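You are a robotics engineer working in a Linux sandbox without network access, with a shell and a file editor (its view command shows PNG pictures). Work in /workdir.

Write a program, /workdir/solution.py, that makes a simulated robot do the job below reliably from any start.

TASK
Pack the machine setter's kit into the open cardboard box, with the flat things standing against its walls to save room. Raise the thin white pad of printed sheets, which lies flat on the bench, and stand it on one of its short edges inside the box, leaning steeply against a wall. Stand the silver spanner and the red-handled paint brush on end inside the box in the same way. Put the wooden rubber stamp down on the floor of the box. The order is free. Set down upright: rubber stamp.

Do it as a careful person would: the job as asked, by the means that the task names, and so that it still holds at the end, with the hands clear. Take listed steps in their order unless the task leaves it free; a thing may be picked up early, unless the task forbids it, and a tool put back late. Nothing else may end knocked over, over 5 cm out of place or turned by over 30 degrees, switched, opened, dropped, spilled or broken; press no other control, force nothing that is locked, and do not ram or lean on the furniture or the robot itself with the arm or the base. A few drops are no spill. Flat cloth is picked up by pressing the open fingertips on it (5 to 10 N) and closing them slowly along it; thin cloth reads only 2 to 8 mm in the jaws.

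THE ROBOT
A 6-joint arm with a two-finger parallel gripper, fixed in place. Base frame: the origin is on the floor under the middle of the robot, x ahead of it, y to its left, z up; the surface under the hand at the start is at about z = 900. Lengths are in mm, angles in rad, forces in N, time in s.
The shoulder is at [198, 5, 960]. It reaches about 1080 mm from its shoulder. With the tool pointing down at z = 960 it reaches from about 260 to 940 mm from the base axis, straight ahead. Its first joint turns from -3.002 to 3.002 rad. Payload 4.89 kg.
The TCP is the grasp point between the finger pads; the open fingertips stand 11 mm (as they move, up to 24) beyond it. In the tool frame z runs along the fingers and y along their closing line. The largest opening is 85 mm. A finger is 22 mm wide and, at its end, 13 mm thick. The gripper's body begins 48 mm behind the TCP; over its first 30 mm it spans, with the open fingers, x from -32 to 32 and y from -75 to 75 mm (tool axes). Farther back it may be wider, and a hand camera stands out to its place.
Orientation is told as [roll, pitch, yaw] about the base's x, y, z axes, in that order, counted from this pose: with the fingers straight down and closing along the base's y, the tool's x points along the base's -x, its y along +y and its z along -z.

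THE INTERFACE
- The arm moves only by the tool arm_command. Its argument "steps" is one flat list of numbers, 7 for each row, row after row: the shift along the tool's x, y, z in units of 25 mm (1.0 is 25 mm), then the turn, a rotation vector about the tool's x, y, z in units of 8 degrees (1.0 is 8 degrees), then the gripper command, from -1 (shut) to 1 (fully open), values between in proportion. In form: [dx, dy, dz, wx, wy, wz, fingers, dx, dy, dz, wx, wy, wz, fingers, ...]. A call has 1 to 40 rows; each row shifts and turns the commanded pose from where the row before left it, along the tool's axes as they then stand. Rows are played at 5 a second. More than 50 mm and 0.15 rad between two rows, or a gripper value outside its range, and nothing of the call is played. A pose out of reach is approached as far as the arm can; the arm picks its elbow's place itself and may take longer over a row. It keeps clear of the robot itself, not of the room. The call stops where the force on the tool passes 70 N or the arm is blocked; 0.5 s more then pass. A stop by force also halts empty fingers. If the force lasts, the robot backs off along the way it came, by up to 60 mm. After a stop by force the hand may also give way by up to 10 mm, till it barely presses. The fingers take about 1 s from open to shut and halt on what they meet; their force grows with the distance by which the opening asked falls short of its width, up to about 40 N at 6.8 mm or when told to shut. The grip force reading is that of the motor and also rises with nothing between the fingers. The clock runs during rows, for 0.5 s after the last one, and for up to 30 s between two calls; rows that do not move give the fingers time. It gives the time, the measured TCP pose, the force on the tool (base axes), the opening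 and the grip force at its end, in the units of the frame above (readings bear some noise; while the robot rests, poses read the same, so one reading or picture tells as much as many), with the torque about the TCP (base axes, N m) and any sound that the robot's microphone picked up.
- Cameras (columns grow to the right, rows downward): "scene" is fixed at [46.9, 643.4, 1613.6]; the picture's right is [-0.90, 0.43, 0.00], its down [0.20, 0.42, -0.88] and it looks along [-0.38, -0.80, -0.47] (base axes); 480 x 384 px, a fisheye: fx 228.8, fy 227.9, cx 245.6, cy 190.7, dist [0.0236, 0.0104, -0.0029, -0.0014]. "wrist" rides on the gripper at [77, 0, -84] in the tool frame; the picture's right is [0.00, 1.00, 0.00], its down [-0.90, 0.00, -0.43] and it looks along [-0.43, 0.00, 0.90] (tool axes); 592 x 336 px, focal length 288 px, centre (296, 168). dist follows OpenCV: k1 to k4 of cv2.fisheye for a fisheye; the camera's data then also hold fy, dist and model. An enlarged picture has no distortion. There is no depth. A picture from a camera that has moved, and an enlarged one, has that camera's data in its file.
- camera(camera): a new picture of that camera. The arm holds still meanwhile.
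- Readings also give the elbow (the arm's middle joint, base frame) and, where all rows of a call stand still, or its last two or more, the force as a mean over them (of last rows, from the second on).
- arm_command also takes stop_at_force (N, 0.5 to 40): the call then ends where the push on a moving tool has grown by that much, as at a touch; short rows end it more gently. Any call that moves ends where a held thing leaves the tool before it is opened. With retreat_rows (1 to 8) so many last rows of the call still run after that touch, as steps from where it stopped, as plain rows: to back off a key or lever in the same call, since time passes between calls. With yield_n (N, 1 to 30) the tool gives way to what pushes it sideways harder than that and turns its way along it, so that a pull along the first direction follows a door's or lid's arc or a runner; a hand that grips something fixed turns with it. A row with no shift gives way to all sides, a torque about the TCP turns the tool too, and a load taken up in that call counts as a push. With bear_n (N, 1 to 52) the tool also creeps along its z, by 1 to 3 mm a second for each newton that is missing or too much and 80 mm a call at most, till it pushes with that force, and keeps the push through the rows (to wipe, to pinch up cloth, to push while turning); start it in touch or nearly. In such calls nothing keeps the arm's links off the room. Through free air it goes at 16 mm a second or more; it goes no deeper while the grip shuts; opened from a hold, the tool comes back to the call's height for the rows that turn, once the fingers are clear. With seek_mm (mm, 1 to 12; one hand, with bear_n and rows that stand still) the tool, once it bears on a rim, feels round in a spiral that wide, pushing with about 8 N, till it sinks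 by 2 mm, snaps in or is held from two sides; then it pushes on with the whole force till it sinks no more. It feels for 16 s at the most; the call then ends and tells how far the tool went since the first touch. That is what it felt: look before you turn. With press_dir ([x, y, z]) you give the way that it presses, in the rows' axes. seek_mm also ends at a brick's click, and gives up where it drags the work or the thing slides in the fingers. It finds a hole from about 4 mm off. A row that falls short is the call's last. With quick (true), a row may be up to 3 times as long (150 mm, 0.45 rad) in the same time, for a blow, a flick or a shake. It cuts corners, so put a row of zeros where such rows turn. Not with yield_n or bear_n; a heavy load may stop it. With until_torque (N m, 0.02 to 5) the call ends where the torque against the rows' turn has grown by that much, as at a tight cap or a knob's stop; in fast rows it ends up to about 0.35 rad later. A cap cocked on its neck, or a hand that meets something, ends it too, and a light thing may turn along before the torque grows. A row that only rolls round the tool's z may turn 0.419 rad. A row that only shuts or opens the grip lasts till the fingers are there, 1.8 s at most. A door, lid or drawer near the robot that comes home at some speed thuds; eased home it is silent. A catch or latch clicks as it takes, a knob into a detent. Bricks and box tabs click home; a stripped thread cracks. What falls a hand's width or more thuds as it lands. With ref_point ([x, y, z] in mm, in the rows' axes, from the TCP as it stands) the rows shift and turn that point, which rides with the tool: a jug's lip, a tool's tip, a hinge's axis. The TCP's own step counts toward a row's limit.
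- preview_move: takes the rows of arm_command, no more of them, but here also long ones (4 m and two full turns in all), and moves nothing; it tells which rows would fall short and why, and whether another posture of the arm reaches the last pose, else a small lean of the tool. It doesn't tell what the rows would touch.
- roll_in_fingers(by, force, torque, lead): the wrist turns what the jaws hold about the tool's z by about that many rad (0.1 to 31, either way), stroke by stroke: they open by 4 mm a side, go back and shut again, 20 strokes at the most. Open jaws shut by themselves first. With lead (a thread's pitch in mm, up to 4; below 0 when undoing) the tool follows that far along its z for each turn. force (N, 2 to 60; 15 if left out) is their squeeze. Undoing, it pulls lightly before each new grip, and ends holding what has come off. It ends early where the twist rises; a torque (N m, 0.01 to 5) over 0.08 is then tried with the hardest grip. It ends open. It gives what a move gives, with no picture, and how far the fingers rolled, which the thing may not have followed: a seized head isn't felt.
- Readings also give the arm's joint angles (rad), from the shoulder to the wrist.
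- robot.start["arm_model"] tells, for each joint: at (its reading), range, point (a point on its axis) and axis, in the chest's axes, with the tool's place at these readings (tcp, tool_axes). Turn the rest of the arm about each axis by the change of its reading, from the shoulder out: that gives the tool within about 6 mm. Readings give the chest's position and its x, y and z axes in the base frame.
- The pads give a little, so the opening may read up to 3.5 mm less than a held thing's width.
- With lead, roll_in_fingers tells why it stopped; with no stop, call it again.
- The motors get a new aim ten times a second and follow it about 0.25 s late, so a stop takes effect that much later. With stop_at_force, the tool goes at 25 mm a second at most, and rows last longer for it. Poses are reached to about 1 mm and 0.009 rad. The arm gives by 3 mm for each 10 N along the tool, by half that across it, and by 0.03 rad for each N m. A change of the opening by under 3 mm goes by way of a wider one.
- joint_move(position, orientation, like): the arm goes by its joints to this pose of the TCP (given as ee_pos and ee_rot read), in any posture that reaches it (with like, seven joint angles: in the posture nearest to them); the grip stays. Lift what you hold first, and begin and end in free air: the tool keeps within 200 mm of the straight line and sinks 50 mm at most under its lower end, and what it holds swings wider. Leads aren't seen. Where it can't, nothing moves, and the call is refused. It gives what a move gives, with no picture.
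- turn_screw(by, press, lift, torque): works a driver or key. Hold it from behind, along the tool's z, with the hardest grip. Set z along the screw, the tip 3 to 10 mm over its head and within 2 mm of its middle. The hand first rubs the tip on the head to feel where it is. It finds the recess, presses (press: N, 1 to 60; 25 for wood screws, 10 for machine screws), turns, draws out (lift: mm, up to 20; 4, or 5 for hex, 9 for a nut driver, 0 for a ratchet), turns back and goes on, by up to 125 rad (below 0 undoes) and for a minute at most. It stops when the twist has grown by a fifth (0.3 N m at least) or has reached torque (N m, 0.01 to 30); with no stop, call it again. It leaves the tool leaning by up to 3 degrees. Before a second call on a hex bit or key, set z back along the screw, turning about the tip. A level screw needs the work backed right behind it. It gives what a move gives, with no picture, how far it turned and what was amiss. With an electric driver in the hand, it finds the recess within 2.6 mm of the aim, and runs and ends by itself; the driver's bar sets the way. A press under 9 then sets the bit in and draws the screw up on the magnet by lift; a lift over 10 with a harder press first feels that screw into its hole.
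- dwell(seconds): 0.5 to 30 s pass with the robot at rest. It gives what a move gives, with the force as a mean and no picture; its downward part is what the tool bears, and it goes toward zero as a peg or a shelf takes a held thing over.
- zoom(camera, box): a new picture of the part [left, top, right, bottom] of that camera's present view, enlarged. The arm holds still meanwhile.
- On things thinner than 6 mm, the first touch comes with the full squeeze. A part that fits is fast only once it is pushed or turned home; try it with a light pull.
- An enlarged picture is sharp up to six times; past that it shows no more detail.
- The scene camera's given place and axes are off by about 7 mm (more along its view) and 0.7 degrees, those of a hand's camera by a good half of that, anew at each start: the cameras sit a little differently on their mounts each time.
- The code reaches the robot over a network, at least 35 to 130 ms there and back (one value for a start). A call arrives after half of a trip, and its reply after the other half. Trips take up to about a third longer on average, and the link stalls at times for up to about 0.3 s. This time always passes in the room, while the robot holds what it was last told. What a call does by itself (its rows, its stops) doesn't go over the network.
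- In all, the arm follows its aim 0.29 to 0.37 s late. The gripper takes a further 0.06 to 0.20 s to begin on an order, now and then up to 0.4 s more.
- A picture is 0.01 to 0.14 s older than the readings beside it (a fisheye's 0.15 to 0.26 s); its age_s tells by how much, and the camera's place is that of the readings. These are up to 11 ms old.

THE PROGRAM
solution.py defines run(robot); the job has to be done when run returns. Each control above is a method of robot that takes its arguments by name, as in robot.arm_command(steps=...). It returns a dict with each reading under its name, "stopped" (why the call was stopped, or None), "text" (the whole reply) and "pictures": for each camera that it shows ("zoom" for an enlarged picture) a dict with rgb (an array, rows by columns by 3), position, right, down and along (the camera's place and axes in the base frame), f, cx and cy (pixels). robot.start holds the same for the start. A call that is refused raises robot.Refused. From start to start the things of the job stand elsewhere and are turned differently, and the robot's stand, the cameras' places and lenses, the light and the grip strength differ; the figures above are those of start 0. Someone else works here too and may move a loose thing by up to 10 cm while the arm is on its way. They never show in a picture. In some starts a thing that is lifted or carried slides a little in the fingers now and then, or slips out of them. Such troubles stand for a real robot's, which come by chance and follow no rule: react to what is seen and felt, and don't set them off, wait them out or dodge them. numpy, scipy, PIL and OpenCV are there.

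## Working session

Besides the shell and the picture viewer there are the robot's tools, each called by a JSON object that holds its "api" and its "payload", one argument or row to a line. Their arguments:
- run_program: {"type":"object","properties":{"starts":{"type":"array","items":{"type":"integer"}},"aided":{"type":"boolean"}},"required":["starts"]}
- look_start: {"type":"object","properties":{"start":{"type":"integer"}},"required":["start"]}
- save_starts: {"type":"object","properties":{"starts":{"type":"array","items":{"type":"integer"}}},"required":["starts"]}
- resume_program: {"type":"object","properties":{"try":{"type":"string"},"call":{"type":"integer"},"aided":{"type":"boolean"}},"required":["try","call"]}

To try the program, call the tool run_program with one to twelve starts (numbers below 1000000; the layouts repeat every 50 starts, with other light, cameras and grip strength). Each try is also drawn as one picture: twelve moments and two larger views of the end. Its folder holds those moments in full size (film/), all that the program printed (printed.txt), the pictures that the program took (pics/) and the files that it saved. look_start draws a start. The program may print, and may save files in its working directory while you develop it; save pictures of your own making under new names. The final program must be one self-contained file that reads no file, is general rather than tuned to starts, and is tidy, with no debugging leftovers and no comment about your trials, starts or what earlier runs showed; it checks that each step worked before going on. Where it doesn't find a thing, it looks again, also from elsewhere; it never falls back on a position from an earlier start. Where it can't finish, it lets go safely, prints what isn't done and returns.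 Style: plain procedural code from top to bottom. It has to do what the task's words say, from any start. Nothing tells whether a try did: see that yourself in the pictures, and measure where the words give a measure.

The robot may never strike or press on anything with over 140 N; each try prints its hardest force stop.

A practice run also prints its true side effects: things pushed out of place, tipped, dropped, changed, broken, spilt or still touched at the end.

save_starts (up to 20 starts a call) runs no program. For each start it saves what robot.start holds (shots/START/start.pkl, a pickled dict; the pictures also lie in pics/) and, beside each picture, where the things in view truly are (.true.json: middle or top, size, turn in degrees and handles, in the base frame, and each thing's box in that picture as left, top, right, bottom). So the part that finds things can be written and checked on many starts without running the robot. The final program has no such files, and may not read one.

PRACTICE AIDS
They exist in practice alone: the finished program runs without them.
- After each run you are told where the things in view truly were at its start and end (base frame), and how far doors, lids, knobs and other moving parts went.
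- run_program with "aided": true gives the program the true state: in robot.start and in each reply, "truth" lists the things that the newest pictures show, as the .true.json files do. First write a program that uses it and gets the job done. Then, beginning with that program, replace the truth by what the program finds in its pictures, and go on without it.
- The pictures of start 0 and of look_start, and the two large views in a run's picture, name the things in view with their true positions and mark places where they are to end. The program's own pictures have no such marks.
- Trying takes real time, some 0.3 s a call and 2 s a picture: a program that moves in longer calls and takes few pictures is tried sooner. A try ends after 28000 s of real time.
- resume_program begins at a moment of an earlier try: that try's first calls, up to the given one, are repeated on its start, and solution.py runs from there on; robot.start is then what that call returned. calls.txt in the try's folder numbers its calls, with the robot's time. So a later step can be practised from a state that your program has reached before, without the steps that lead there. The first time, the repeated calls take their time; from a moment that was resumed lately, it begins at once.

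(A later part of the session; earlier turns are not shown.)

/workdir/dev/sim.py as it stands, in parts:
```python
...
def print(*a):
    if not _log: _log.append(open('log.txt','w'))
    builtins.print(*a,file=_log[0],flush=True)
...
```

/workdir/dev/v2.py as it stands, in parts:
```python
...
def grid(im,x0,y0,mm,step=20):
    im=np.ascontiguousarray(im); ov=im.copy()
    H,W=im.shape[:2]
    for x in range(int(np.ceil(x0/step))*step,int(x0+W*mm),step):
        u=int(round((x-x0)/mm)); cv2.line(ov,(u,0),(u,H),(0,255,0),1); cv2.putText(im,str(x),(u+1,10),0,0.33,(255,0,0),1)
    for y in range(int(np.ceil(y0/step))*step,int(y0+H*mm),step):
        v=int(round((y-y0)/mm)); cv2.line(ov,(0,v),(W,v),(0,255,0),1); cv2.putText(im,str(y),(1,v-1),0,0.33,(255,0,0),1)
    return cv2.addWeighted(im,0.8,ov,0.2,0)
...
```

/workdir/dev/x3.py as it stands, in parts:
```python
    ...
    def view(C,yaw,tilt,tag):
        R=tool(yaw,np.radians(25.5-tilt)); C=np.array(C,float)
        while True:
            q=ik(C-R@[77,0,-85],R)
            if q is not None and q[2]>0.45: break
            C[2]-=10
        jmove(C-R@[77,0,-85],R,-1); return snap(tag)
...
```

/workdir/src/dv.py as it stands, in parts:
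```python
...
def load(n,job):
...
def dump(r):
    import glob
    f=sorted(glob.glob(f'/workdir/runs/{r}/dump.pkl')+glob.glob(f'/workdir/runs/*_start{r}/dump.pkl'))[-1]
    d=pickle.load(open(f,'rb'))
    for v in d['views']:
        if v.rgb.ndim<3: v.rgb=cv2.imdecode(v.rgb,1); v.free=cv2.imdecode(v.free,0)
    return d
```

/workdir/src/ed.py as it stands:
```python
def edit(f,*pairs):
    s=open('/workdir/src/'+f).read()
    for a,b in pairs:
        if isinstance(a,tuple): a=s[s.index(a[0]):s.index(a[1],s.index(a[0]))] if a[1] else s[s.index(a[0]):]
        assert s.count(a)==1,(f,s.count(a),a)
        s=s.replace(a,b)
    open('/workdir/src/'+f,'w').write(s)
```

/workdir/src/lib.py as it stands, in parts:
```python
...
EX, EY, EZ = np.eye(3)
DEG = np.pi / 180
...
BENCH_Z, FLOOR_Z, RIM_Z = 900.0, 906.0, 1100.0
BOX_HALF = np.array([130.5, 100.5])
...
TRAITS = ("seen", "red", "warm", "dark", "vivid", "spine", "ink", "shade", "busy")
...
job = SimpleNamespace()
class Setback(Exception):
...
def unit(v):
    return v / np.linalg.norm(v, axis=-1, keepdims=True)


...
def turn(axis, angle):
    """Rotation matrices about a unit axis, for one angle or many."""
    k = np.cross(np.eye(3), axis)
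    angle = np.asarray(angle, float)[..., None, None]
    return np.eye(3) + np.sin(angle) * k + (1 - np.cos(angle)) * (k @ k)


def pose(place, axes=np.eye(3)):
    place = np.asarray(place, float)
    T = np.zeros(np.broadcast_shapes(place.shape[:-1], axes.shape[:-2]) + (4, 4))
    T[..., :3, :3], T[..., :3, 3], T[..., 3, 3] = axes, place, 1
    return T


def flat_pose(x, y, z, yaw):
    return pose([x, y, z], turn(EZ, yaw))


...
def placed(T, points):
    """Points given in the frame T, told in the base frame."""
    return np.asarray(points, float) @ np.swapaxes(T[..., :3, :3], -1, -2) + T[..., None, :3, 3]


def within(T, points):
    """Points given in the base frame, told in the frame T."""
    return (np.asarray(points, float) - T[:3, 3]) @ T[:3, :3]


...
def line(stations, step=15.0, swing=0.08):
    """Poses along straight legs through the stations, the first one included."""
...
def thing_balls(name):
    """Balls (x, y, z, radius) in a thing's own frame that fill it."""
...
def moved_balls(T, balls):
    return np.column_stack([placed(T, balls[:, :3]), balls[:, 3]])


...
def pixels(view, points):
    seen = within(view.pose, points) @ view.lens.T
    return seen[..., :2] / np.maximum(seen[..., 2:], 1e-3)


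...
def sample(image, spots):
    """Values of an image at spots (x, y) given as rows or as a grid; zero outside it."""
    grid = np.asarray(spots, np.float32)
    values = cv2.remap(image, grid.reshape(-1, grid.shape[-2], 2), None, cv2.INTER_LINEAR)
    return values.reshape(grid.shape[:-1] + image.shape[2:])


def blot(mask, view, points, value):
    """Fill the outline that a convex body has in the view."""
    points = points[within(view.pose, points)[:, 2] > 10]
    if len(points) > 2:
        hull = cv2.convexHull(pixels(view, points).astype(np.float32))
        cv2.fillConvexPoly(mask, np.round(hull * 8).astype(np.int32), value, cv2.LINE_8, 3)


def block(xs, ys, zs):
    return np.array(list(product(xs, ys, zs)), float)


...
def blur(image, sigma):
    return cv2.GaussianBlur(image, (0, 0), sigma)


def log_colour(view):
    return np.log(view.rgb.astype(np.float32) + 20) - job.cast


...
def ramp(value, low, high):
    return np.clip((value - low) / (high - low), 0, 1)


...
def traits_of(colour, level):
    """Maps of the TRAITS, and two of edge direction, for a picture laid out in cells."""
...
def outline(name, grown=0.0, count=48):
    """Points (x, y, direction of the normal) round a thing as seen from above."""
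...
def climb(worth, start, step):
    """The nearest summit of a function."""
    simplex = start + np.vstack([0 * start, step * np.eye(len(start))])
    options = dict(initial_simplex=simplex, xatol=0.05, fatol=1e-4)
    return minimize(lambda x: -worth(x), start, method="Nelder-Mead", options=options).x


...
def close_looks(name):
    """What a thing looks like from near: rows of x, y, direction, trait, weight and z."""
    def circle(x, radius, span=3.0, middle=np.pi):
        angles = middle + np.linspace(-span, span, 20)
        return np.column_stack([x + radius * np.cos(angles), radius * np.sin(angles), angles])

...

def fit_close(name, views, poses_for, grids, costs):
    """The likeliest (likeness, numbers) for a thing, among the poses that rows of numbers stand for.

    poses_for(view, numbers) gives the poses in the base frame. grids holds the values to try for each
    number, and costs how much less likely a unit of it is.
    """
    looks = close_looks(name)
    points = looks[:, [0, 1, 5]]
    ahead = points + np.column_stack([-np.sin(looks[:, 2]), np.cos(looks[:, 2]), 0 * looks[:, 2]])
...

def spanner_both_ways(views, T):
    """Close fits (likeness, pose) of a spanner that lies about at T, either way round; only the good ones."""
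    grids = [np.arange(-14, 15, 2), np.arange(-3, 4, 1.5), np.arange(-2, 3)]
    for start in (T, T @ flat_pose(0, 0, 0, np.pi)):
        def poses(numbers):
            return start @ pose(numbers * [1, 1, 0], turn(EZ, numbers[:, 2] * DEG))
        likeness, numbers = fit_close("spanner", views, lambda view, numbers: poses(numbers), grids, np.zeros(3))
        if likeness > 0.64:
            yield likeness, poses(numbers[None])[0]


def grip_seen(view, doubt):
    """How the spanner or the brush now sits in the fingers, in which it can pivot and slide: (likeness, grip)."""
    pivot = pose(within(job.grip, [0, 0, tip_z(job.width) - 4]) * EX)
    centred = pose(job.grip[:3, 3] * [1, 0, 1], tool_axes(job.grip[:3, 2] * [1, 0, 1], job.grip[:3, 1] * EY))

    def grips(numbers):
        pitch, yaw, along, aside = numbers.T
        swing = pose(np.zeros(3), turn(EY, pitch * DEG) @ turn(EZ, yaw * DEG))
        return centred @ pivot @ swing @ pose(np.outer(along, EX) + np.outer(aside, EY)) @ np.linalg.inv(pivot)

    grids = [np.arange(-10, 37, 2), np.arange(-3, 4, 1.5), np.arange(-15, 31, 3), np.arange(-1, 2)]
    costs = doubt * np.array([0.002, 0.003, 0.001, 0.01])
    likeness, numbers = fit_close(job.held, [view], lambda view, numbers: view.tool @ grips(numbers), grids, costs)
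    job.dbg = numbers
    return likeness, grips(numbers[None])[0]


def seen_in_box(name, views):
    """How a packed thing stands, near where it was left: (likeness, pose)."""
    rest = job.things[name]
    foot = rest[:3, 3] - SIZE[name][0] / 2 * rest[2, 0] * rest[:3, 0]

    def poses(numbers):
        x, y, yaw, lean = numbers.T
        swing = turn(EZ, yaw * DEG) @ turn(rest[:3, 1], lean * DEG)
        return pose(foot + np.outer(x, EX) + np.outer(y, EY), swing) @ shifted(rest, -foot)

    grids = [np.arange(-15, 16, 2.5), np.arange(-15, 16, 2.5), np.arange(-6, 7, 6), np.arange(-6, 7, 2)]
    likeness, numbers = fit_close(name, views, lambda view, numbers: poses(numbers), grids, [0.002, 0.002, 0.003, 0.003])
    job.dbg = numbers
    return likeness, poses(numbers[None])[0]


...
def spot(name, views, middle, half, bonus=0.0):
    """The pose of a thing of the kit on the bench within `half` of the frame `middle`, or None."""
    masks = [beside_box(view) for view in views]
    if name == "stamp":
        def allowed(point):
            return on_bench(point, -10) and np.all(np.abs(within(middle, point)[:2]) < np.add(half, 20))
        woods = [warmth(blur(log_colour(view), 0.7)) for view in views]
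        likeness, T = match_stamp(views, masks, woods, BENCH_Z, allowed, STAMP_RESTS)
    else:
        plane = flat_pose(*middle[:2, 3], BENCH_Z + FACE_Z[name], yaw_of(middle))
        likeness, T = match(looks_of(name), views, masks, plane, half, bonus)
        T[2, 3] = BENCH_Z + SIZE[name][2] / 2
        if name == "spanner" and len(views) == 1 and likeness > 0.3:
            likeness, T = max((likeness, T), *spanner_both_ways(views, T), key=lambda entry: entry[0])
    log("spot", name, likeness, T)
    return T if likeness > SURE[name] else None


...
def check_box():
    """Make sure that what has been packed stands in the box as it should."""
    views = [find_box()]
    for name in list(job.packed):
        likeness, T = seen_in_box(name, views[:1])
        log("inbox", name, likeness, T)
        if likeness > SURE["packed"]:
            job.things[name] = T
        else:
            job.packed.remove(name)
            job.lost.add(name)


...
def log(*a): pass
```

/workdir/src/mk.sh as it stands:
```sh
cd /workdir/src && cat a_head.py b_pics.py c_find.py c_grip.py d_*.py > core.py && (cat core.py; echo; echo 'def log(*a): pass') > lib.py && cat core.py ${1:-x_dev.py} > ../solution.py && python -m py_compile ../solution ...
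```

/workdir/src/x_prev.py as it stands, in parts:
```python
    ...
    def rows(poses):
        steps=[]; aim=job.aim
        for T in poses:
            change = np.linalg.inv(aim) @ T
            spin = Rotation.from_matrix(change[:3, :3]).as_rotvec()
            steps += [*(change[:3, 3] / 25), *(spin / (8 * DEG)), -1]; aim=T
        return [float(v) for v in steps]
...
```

View /workdir/tmp.png

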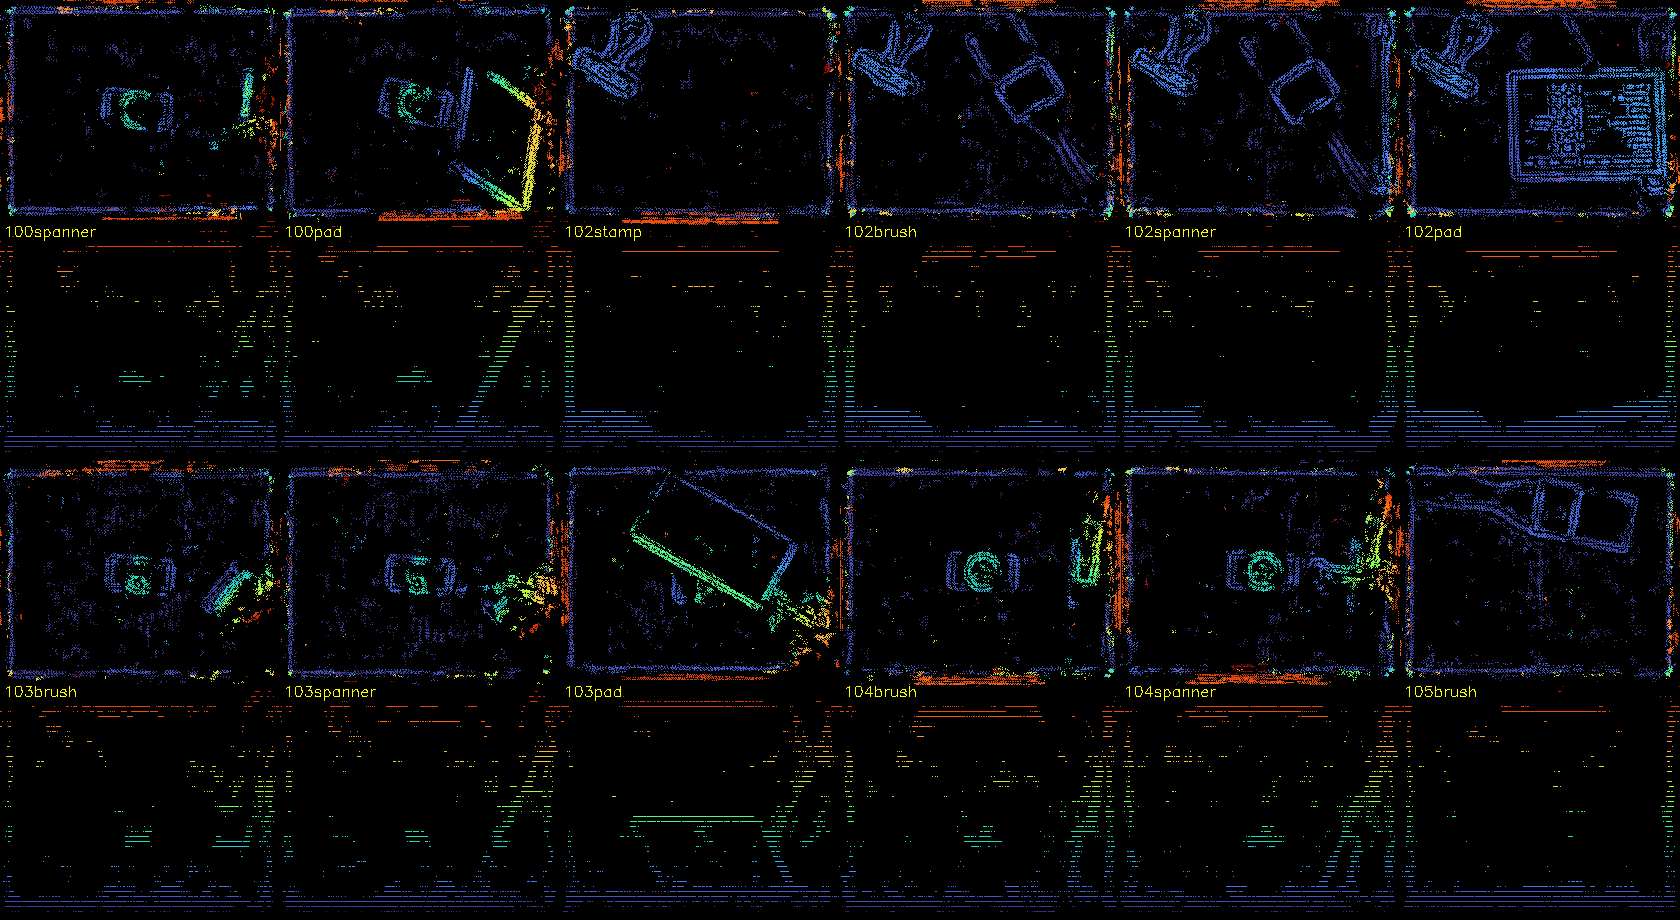

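```bash
cd /workdir/src; python - <<'E'
from ed import edit
edit('c_grip.py',
(("def fit_close(","def spanner_both_ways("),'''def close_maps(view, mask, gain=1.0):
    """Where a view is seen, red and busy, and its edges' directions; with more gain, fainter edges count."""
    colour = blur(log_colour(view), 0.6)
    traits = traits_of(colour + (gain - 1) * colour.mean(2, keepdims=True), 0)
    return np.dstack(traits[[0, 1, -3, -2, -1]]) * mask[..., None]


def close_likeness(looks, view, maps, poses):
    """How well a thing that has these looks fits the maps of a view, for each of these poses."""
    points = looks[:, [0, 1, 5]]
    ahead = points + np.column_stack([-np.sin(looks[:, 2]), np.cos(looks[:, 2]), 0 * looks[:, 2]])
    spots = pixels(view, placed(poses, points))
    u, v = np.moveaxis(unit(pixels(view, placed(poses, ahead)) - spots), -1, 0)
    seen, red, busy, straight, diagonal = np.moveaxis(sample(maps, spots), -1, 0)
    edge = straight * (v * v - u * u) - diagonal * 2 * u * v + 0.3 * (1 - seen)
    traits = [looks[:, 3] == TRAITS.index(trait) for trait in ("red", "busy")]
    return np.select(traits, [red, busy], edge) @ looks[:, 4]


def fit_close(name, view, poses_for, grids, costs):
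    """The likeliest (likeness, numbers) for a thing, among the poses that poses_for makes of rows of numbers.

    grids holds the values to try for each number, and costs how much less likely a unit of it is.
    """
    looks, maps = close_looks(name), close_maps(view, view.free)

    def likeness(numbers):
        return close_likeness(looks, view, maps, poses_for(numbers)) - np.abs(numbers) @ costs

    steps = np.array([grid[1] - grid[0] for grid in grids])
    trials = np.array(list(product(*grids)))
    scores = np.concatenate([likeness(part) for part in np.array_split(trials, len(trials) // 1000 + 1)])
    fits = [climb(lambda x: likeness(x[None] * steps)[0], trial / steps, 0.7) * steps for trial in trials[np.argsort(-scores)[:6]]]
    return max(((likeness(fit[None])[0], fit) for fit in fits), key=lambda entry: entry[0])


'''),
("def spanner_both_ways(views, T):","def spanner_both_ways(view, T):"),
('fit_close("spanner", views, lambda view, numbers: poses(numbers), grids','fit_close("spanner", view, poses, grids'),
("fit_close(job.held, [view], lambda view, numbers: view.tool @ grips(numbers), grids","fit_close(job.held, view, lambda numbers: view.tool @ grips(numbers), grids"),
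("def seen_in_box(name, views):","def seen_in_box(name, view):"),
("fit_close(name, views, lambda view, numbers: poses(numbers), grids, [0.002","fit_close(name, view, poses, grids, [0.002"))
edit('d_1know.py',("*spanner_both_ways(views, T)","*spanner_both_ways(views[0], T)"),("seen_in_box(name, views[:1])","seen_in_box(name, views[0])"))
E
cat > c_hbox.py <<'E'


def resting_in_box(name, numbers):
    """Poses in which a thing rests in the box, for rows of x, y, yaw, pitch, roll and lift; it is kept within the walls."""
    x, y, yaw, pitch, roll, lift = numbers.T
    axes = turn(EZ, yaw) @ turn(EY, pitch) @ turn(EX, roll)
    balls = thing_balls(name)
    balls = balls[np.abs(balls[:, 0]) > 0.7 * balls[:, 0].max()]
    points = balls[:, :3] @ np.swapaxes(axes, 1, 2)
    low, high = points.min(1) - balls[0, 3], points.max(1) + balls[0, 3]
    slack = BOX_HALF + np.maximum(high[:, 2:] - low[:, 2:] - 190, 0) / 2 + 3
    place = np.clip(np.column_stack([x, y]), -slack - low[:, :2], slack - high[:, :2])
    return job.box @ pose(np.column_stack([place, FLOOR_Z - BENCH_Z - low[:, 2] + np.maximum(lift, 0)]), axes)


def into_box(view, but):
    """Mask of the pixels that show the inside of the box, without what is packed, but for one thing."""
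    mask = np.zeros_like(view.free)
    blot(mask, view, placed(job.box, block(*np.outer(BOX_HALF, (-1, 1)), (6, 225))), 1)
    for name in set(job.packed) - {but}:
        balls = moved_balls(job.things[name], thing_balls(name))
        radii = (balls[:, 3] + 8) * view.lens[0, 0] / within(view.pose, balls[:, :3])[:, 2]
        for spot, radius in zip(pixels(view, balls[:, :3]), radii):
            cv2.circle(mask, np.int32(spot), int(radius), 0, -1)
    return mask * view.free


def match_in_box(name, views):
    """The likeliest (likeness, pose) of a flat thing anywhere in the box: many guesses, bred on ever sharper maps."""
    looks, dice = close_looks(name), job.dice
    maps = [close_maps(view, into_box(view, name), GAIN) for view in views]
    guesses = dice.uniform(-1, 1, (COUNT, 6)) * [*BOX_HALF, np.pi, np.pi / 2, np.pi / 2, 0]
    guesses[:, 3:5] *= dice.uniform(size=(len(guesses), 2)) < [0.7, 0.4]
    for haze, every, kept in STAGES:
        hazy = [blur(layers, haze) for layers in maps]
        some = looks[looks[:, 4] > 0][::every] * [1, 1, 1, 1, every, 1] if haze > 2 else looks
        parts = (resting_in_box(name, part) for part in np.array_split(guesses, len(guesses) // 1000 + 1))
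        scores = np.concatenate([sum(close_likeness(some, *pair, poses) for pair in zip(views, hazy)) for poses in parts])
        best = guesses[np.argsort(-scores)]
        best = best[np.sort(np.unique(np.round(best / (haze * STEPS * 2)), axis=0, return_index=True)[1])[:kept]]
        guesses = np.vstack([best] + [best + dice.normal(0, haze * STEPS, best.shape) for _ in range(BROOD // kept)])
    return scores.max() / len(views), resting_in_box(name, best[:1])[0]


GAIN, COUNT, BROOD = 2.5, 100000, 6000
STEPS = np.array([1, 1, 0.015, 0.015, 0.04, 0.6])
STAGES = ((5, 8, 1500), (4, 6, 800), (3, 4, 400), (2, 1, 200), (1.5, 1, 100), (1, 1, 40), (0.7, 1, 20), (0.5, 1, 10))
E
sed -i 's/c_grip.py d_/c_grip.py c_hbox.py d_/' mk.sh; sh mk.sh
cat > t28.py <<'E'
from dv import *
from lib import *
import lib as L
exec(sys.argv[2] if len(sys.argv)>2 else '',L.__dict__)
ims=[]; last=None
for r,name,vs,tr,cast in pickle.load(open('/workdir/data/inbox.pkl','rb')):
    job.cast=cast; job.box=vs[0].box; job.dice=np.random.default_rng(1)
    if r!=last: job.things={}; job.packed=[]; last=r
    t=tr.get('stamp')
    if t and t['centre'][2]>940: job.things['stamp']=flat_pose(*t['centre'],t['yaw']*DEG); job.packed=list(job.things)
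    if name=='stamp' or name not in sys.argv[1] : continue
    t0=time.time(); l,T=match_in_box(name,vs); t=tr[name]
    print(r,name,f'{l:.2f} {time.time()-t0:.0f}s',(T[:3,3]-t['centre']).round(),'tilt',round(np.degrees(np.arccos(T[2,2]))),t['tilt'],flush=True)
    job.things[name]=T; job.packed=list(job.things)
    v=vs[0]; im=v.rgb.copy()
    for p in pixels(v,placed(T,outline(name,0,60)*[1,1,0])): cv2.circle(im,np.int32(p),1,(0,255,0),-1)
    c=pixels(v,v.box[:3,3]+[0,0,80]).astype(int); ims.append(im[max(c[1]-115,0):max(c[1]-115,0)+230,c[0]-140:c[0]+140])
ims+=[ims[0]*0]*(-len(ims)%5)
cv2.imwrite('/workdir/tmp.png',np.vstack([np.hstack(ims[i:i+5]) for i in range(0,len(ims),5)])[...,::-1])
E
timeout 500 python t28.py brush,spanner,pad
```

```text
100 brush 0.60 11s [-151.   52.  -55.] tilt 77 86
100 spanner 0.91 13s [-112.  186.  -63.] tilt 72 113
100 pad 0.76 5s [ 2. -4. -0.] tilt 62 117
102 brush 0.74 11s [-0. -1.  2.] tilt 3 179
102 spanner 1.03 13s [-93.  65.   8.] tilt 77 129
102 pad 0.80 5s [-1.  1.  2.] tilt 14 12
103 brush 0.59 11s [ 55. 145. -55.] tilt 77 77
103 spanner 0.95 12s [-130.   52.  -54.] tilt 77 60
103 pad 0.66 5s [-86. 103.  27.] tilt 104 133
104 brush 0.60 10s [ -59. -129.  -36.] tilt 76 86
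104 spanner 0.96 12s [ -42. -211.  -57.] tilt 74 66
104 pad 0.89 5s [-1. -1. -1.] tilt 37 38
105 brush 0.66 10s [-5. 17. 44.] tilt 77 0
105 spanner 0.96 14s [-64. -74. -40.] tilt 76 54
105 pad 0.59 6s [95. 74. -0.] tilt 7 174
```

```bash
cd /workdir/src; cat > v10.py <<'E'
from dv import *
from lib import *
D=pickle.load(open('/workdir/data/inbox.pkl','rb')); rows=[]
for k,n in ((1,0),(11,0),(8,2),(15,0)):
    r,name,vs,tr,cast=D[k]; job.cast=cast; job.box=vs[0].box; v=vs[n]
    c=pixels(v,v.box[:3,3]+[0,0,80]).astype(int); cut=lambda im: im[max(c[1]-115,0):max(c[1]-115,0)+230,c[0]-160:c[0]+160]
    g=blur(log_colour(v),0.6).mean(2); row=[cut(np.clip(v.rgb*1.5,0,255).astype(np.uint8))]
    for gg in (g*2.5,(g-blur(g,2.0))*4,cv2.GaussianBlur(g,(0,0),0.7)*5-5*blur(g,2.0)):
        t=traits_of(np.dstack([gg]*3),0); row.append(cut(np.uint8(np.dstack([np.hypot(t[-1],t[-2])]*3)*255)))
    rows.append(np.hstack(row))
cv2.imwrite('/workdir/tmp.png',np.vstack(rows)[...,::-1])
E
python v10.py
```

```text
(no output)
```

View /workdir/tmp.png

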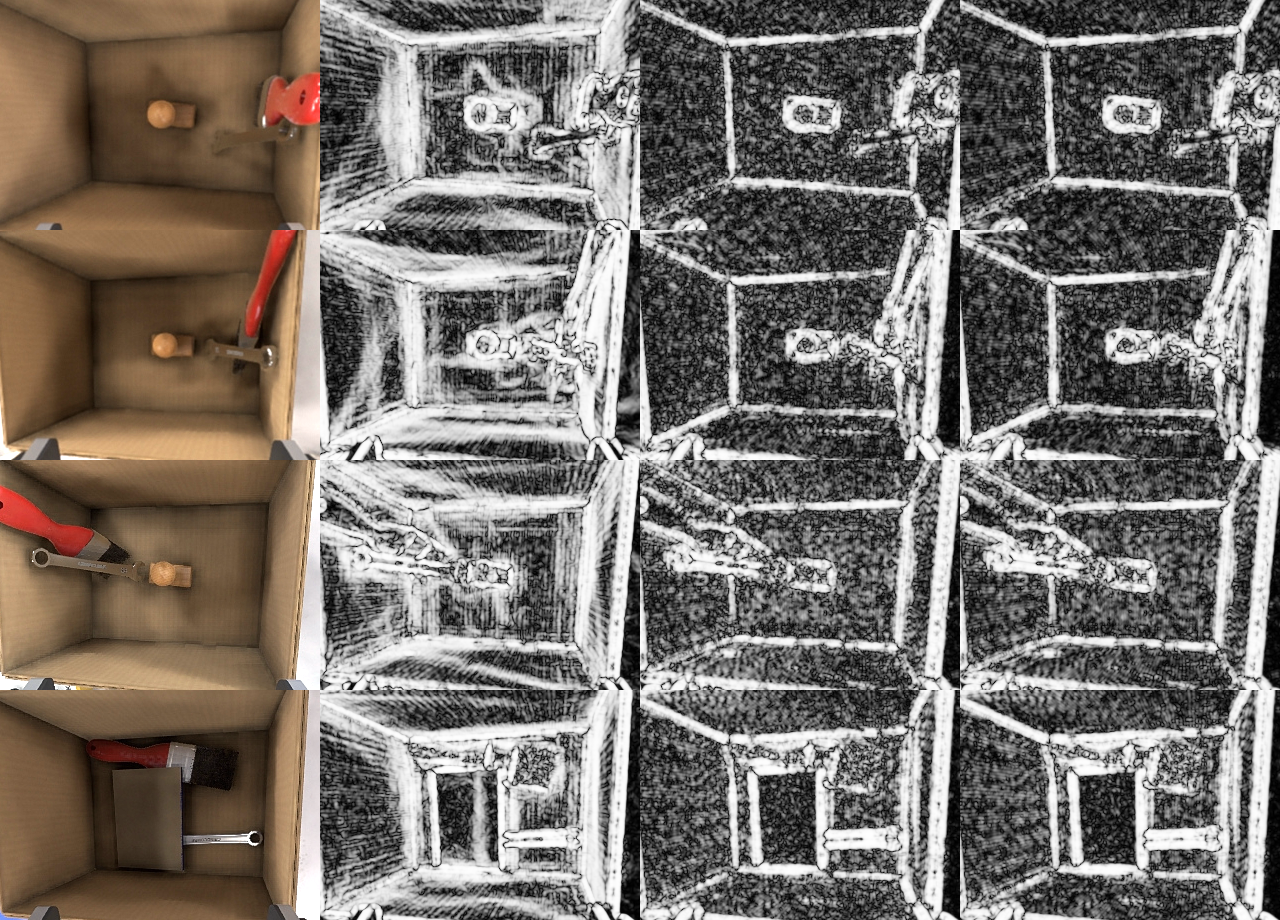

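```bash
cd /workdir/src; python - <<'E'
from ed import edit
edit('c_grip.py',
(("def close_maps(","def close_likeness("),'''def close_maps(view, mask, faint=False):
    """Where a view is seen, red and busy, and its edges' directions; with faint, shading counts less and fine edges more."""
    colour = blur(log_colour(view), 0.6)
    grey = colour.mean(2, keepdims=True)
    traits = traits_of(colour - grey + GAIN * (grey - blur(grey, 2.0)[..., None]) if faint else colour, 0)
    return np.dstack(traits[[0, 1, -3, -2, -1]]) * mask[..., None]


'''),("+ 0.3 * (1 - seen)","+ NEUTRAL * (1 - seen)"))
edit('c_hbox.py',
(("    mask = np.zeros_like(view.free)","    for name in set"),'''    corners = block(*np.outer(BOX_HALF + 1, (-1, 1)), (FLOOR_Z - BENCH_Z, RIM_Z - BENCH_Z))
    mask = np.zeros_like(view.free)
    blot(mask, view, placed(job.box, corners), 1)
    spots = np.int32(pixels(view, placed(job.box, corners)))
    for a, b in zip(*np.nonzero((corners[:, None] != corners).sum(2) == 1)):
        cv2.line(mask, spots[a], spots[b], 0, 9)
'''),
("into_box(view, name), GAIN)","into_box(view, name), True)"),
("GAIN, COUNT, BROOD = 2.5,","NEUTRAL, GAIN, COUNT, BROOD = 0.2, 3.5,"))
E
sh mk.sh; timeout 500 python t28.py brush,spanner,pad
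```

```text
100 brush 0.53 14s [ 2. -2. -0.] tilt 85 86
100 spanner 0.49 18s [-15.   5.   8.] tilt 83 113
100 pad 0.58 9s [ 1. -5. -1.] tilt 61 117
102 brush 0.62 12s [-1. -1.  3.] tilt 5 179
102 spanner 0.63 13s [-24.  -4.  66.] tilt 75 129
102 pad 0.64 5s [-2. -1. 11.] tilt 20 12
103 brush 0.58 12s [-1.  1.  0.] tilt 75 77
103 spanner 0.39 16s [-20. -57.  19.] tilt 80 60
103 pad 0.58 7s [-1.  1.  4.] tilt 51 133
104 brush 0.48 12s [ 1.  5. -4.] tilt 79 86
104 spanner 0.47 14s [-10. -10.  15.] tilt 90 66
104 pad 0.84 5s [-2. -1. -2.] tilt 36 38
105 brush 0.65 12s [1. 0. 1.] tilt 1 0
105 spanner 0.70 13s [ 1.  0. 18.] tilt 84 54
105 pad 0.66 5s [-2.  4. -8.] tilt 0 174
```

View /workdir/tmp.png

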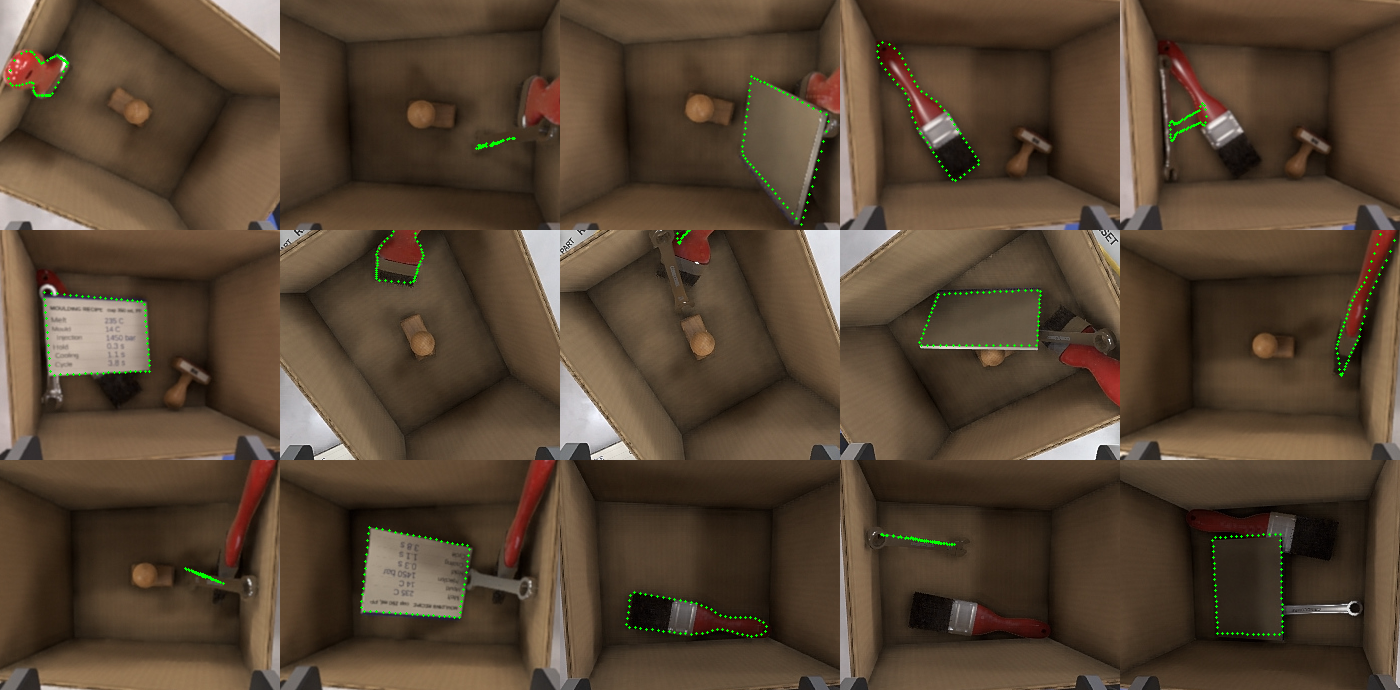

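```bash
cd /workdir/src; python - <<'E'
from ed import edit
edit('c_hbox.py',
(("def match_in_box(","GAIN, COUNT"),'''def match_in_box(name, views):
    """The likeliest (likeness, pose) of a flat thing anywhere in the box: many guesses, bred on ever sharper maps."""
    maps = [close_maps(view, into_box(view, name), True) for view in views]

    def likeness(looks, hazy, poses):
        total = 0
        for view, layers in zip(views, hazy):
            ray = np.einsum("ni,nij->nj", view.pose[:3, 3] - poses[:, :3, 3], poses[:, :3, :3])
            broad = np.abs(unit(ray[:, 1:])[:, 1])
            total = total + close_likeness(looks, view, layers, poses) * np.interp(broad, [0, 0.6], [BROAD, 1]) / len(views)
        top = placed(np.linalg.inv(job.box) @ poses, outline(name, 0, 24) * [1, 1, 0])
        unpropped = np.where(top[..., 2] > top[..., 2].mean(1, keepdims=True), (BOX_HALF - np.abs(top[..., :2])).min(-1), 50)
        return total - 0.005 * np.maximum(unpropped.min(1) - 5, 0) * ramp(poses[:, 2, 3] - FLOOR_Z, 50, 65)

    looks = close_looks(name)
    guesses = job.dice.uniform(-1, 1, (COUNT, 6)) * [*BOX_HALF, np.pi, np.pi / 2, np.pi / 2, 0]
    guesses[:, 3:5] *= job.dice.uniform(size=(len(guesses), 2)) < [0.7, 0.4]
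    for haze, every, kept in STAGES:
        hazy = [blur(layers, haze) for layers in maps]
        some = looks[looks[:, 4] > 0][::every] * [1, 1, 1, 1, every, 1] if every > 1 else looks
        scores = np.concatenate([likeness(some, hazy, resting_in_box(name, part))
                                 for part in np.array_split(guesses, len(guesses) // 1000 + 1)])
        best = guesses[np.argsort(-scores)]
        best = best[np.sort(np.unique(np.round(best / (2 * haze * STEPS)), axis=0, return_index=True)[1])[:kept]]
        guesses = np.vstack([best] + [best + job.dice.normal(0, haze * STEPS, best.shape) for _ in range(BROOD // kept)])
    return scores.max(), resting_in_box(name, best[:1])[0]


BROAD=0.3
NEUTRAL, '''))
E
sh mk.sh; timeout 500 python t28.py brush,spanner | grep spanner
```

```text
100 spanner 0.34 14s [-17. -26.  -9.] tilt 52 113
102 spanner 0.38 15s [-158.  -16.   -6.] tilt 6 129
103 spanner 0.40 17s [ 0.  3. -3.] tilt 58 60
104 spanner 0.35 16s [-10. -40. -54.] tilt 15 66
105 spanner 0.57 15s [ 0.  2. -2.] tilt 55 54
```

```bash
cd /workdir/src; cat > v10.py <<'E'
from dv import *
from lib import *
D=pickle.load(open('/workdir/data/inbox.pkl','rb')); rows=[]; job.packed=[]
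d=dump('129'); X=[(D[k][2][n],D[k][4]) for k,n in ((3,0),(3,2),(10,1))]+[(d['views'][19],d['job']['cast'])]
for v,job.cast in X:
    job.box=v.box
    c=pixels(v,v.box[:3,3]+[0,0,40]).astype(int); cut=lambda im: im[max(c[1]-90,0):max(c[1]-90,0)+180,c[0]-130:c[0]+130]
    col=blur(log_colour(v),0.9); m=into_box(v,None)>0; row=[cut(np.clip(v.rgb*1.5,0,255).astype(np.uint8))]
    raw=np.log(blur(v.rgb.astype(np.float32),0.9)+3); rg=raw[...,0]-raw[...,1]
    g=col.mean(2); bg=cv2.medianBlur(np.uint8(g*40),41)/40
    for w in (ramp(rg-np.median(rg[m]),0.02,0.1),ramp(g-bg,0.05,0.25)):
        row.append(cut(np.uint8(np.dstack([w]*3)*255)))
    rows.append(np.hstack(row))
cv2.imwrite('/workdir/tmp.png',np.vstack(rows)[...,::-1])
E
python v10.py
```

```text
(no output)
```

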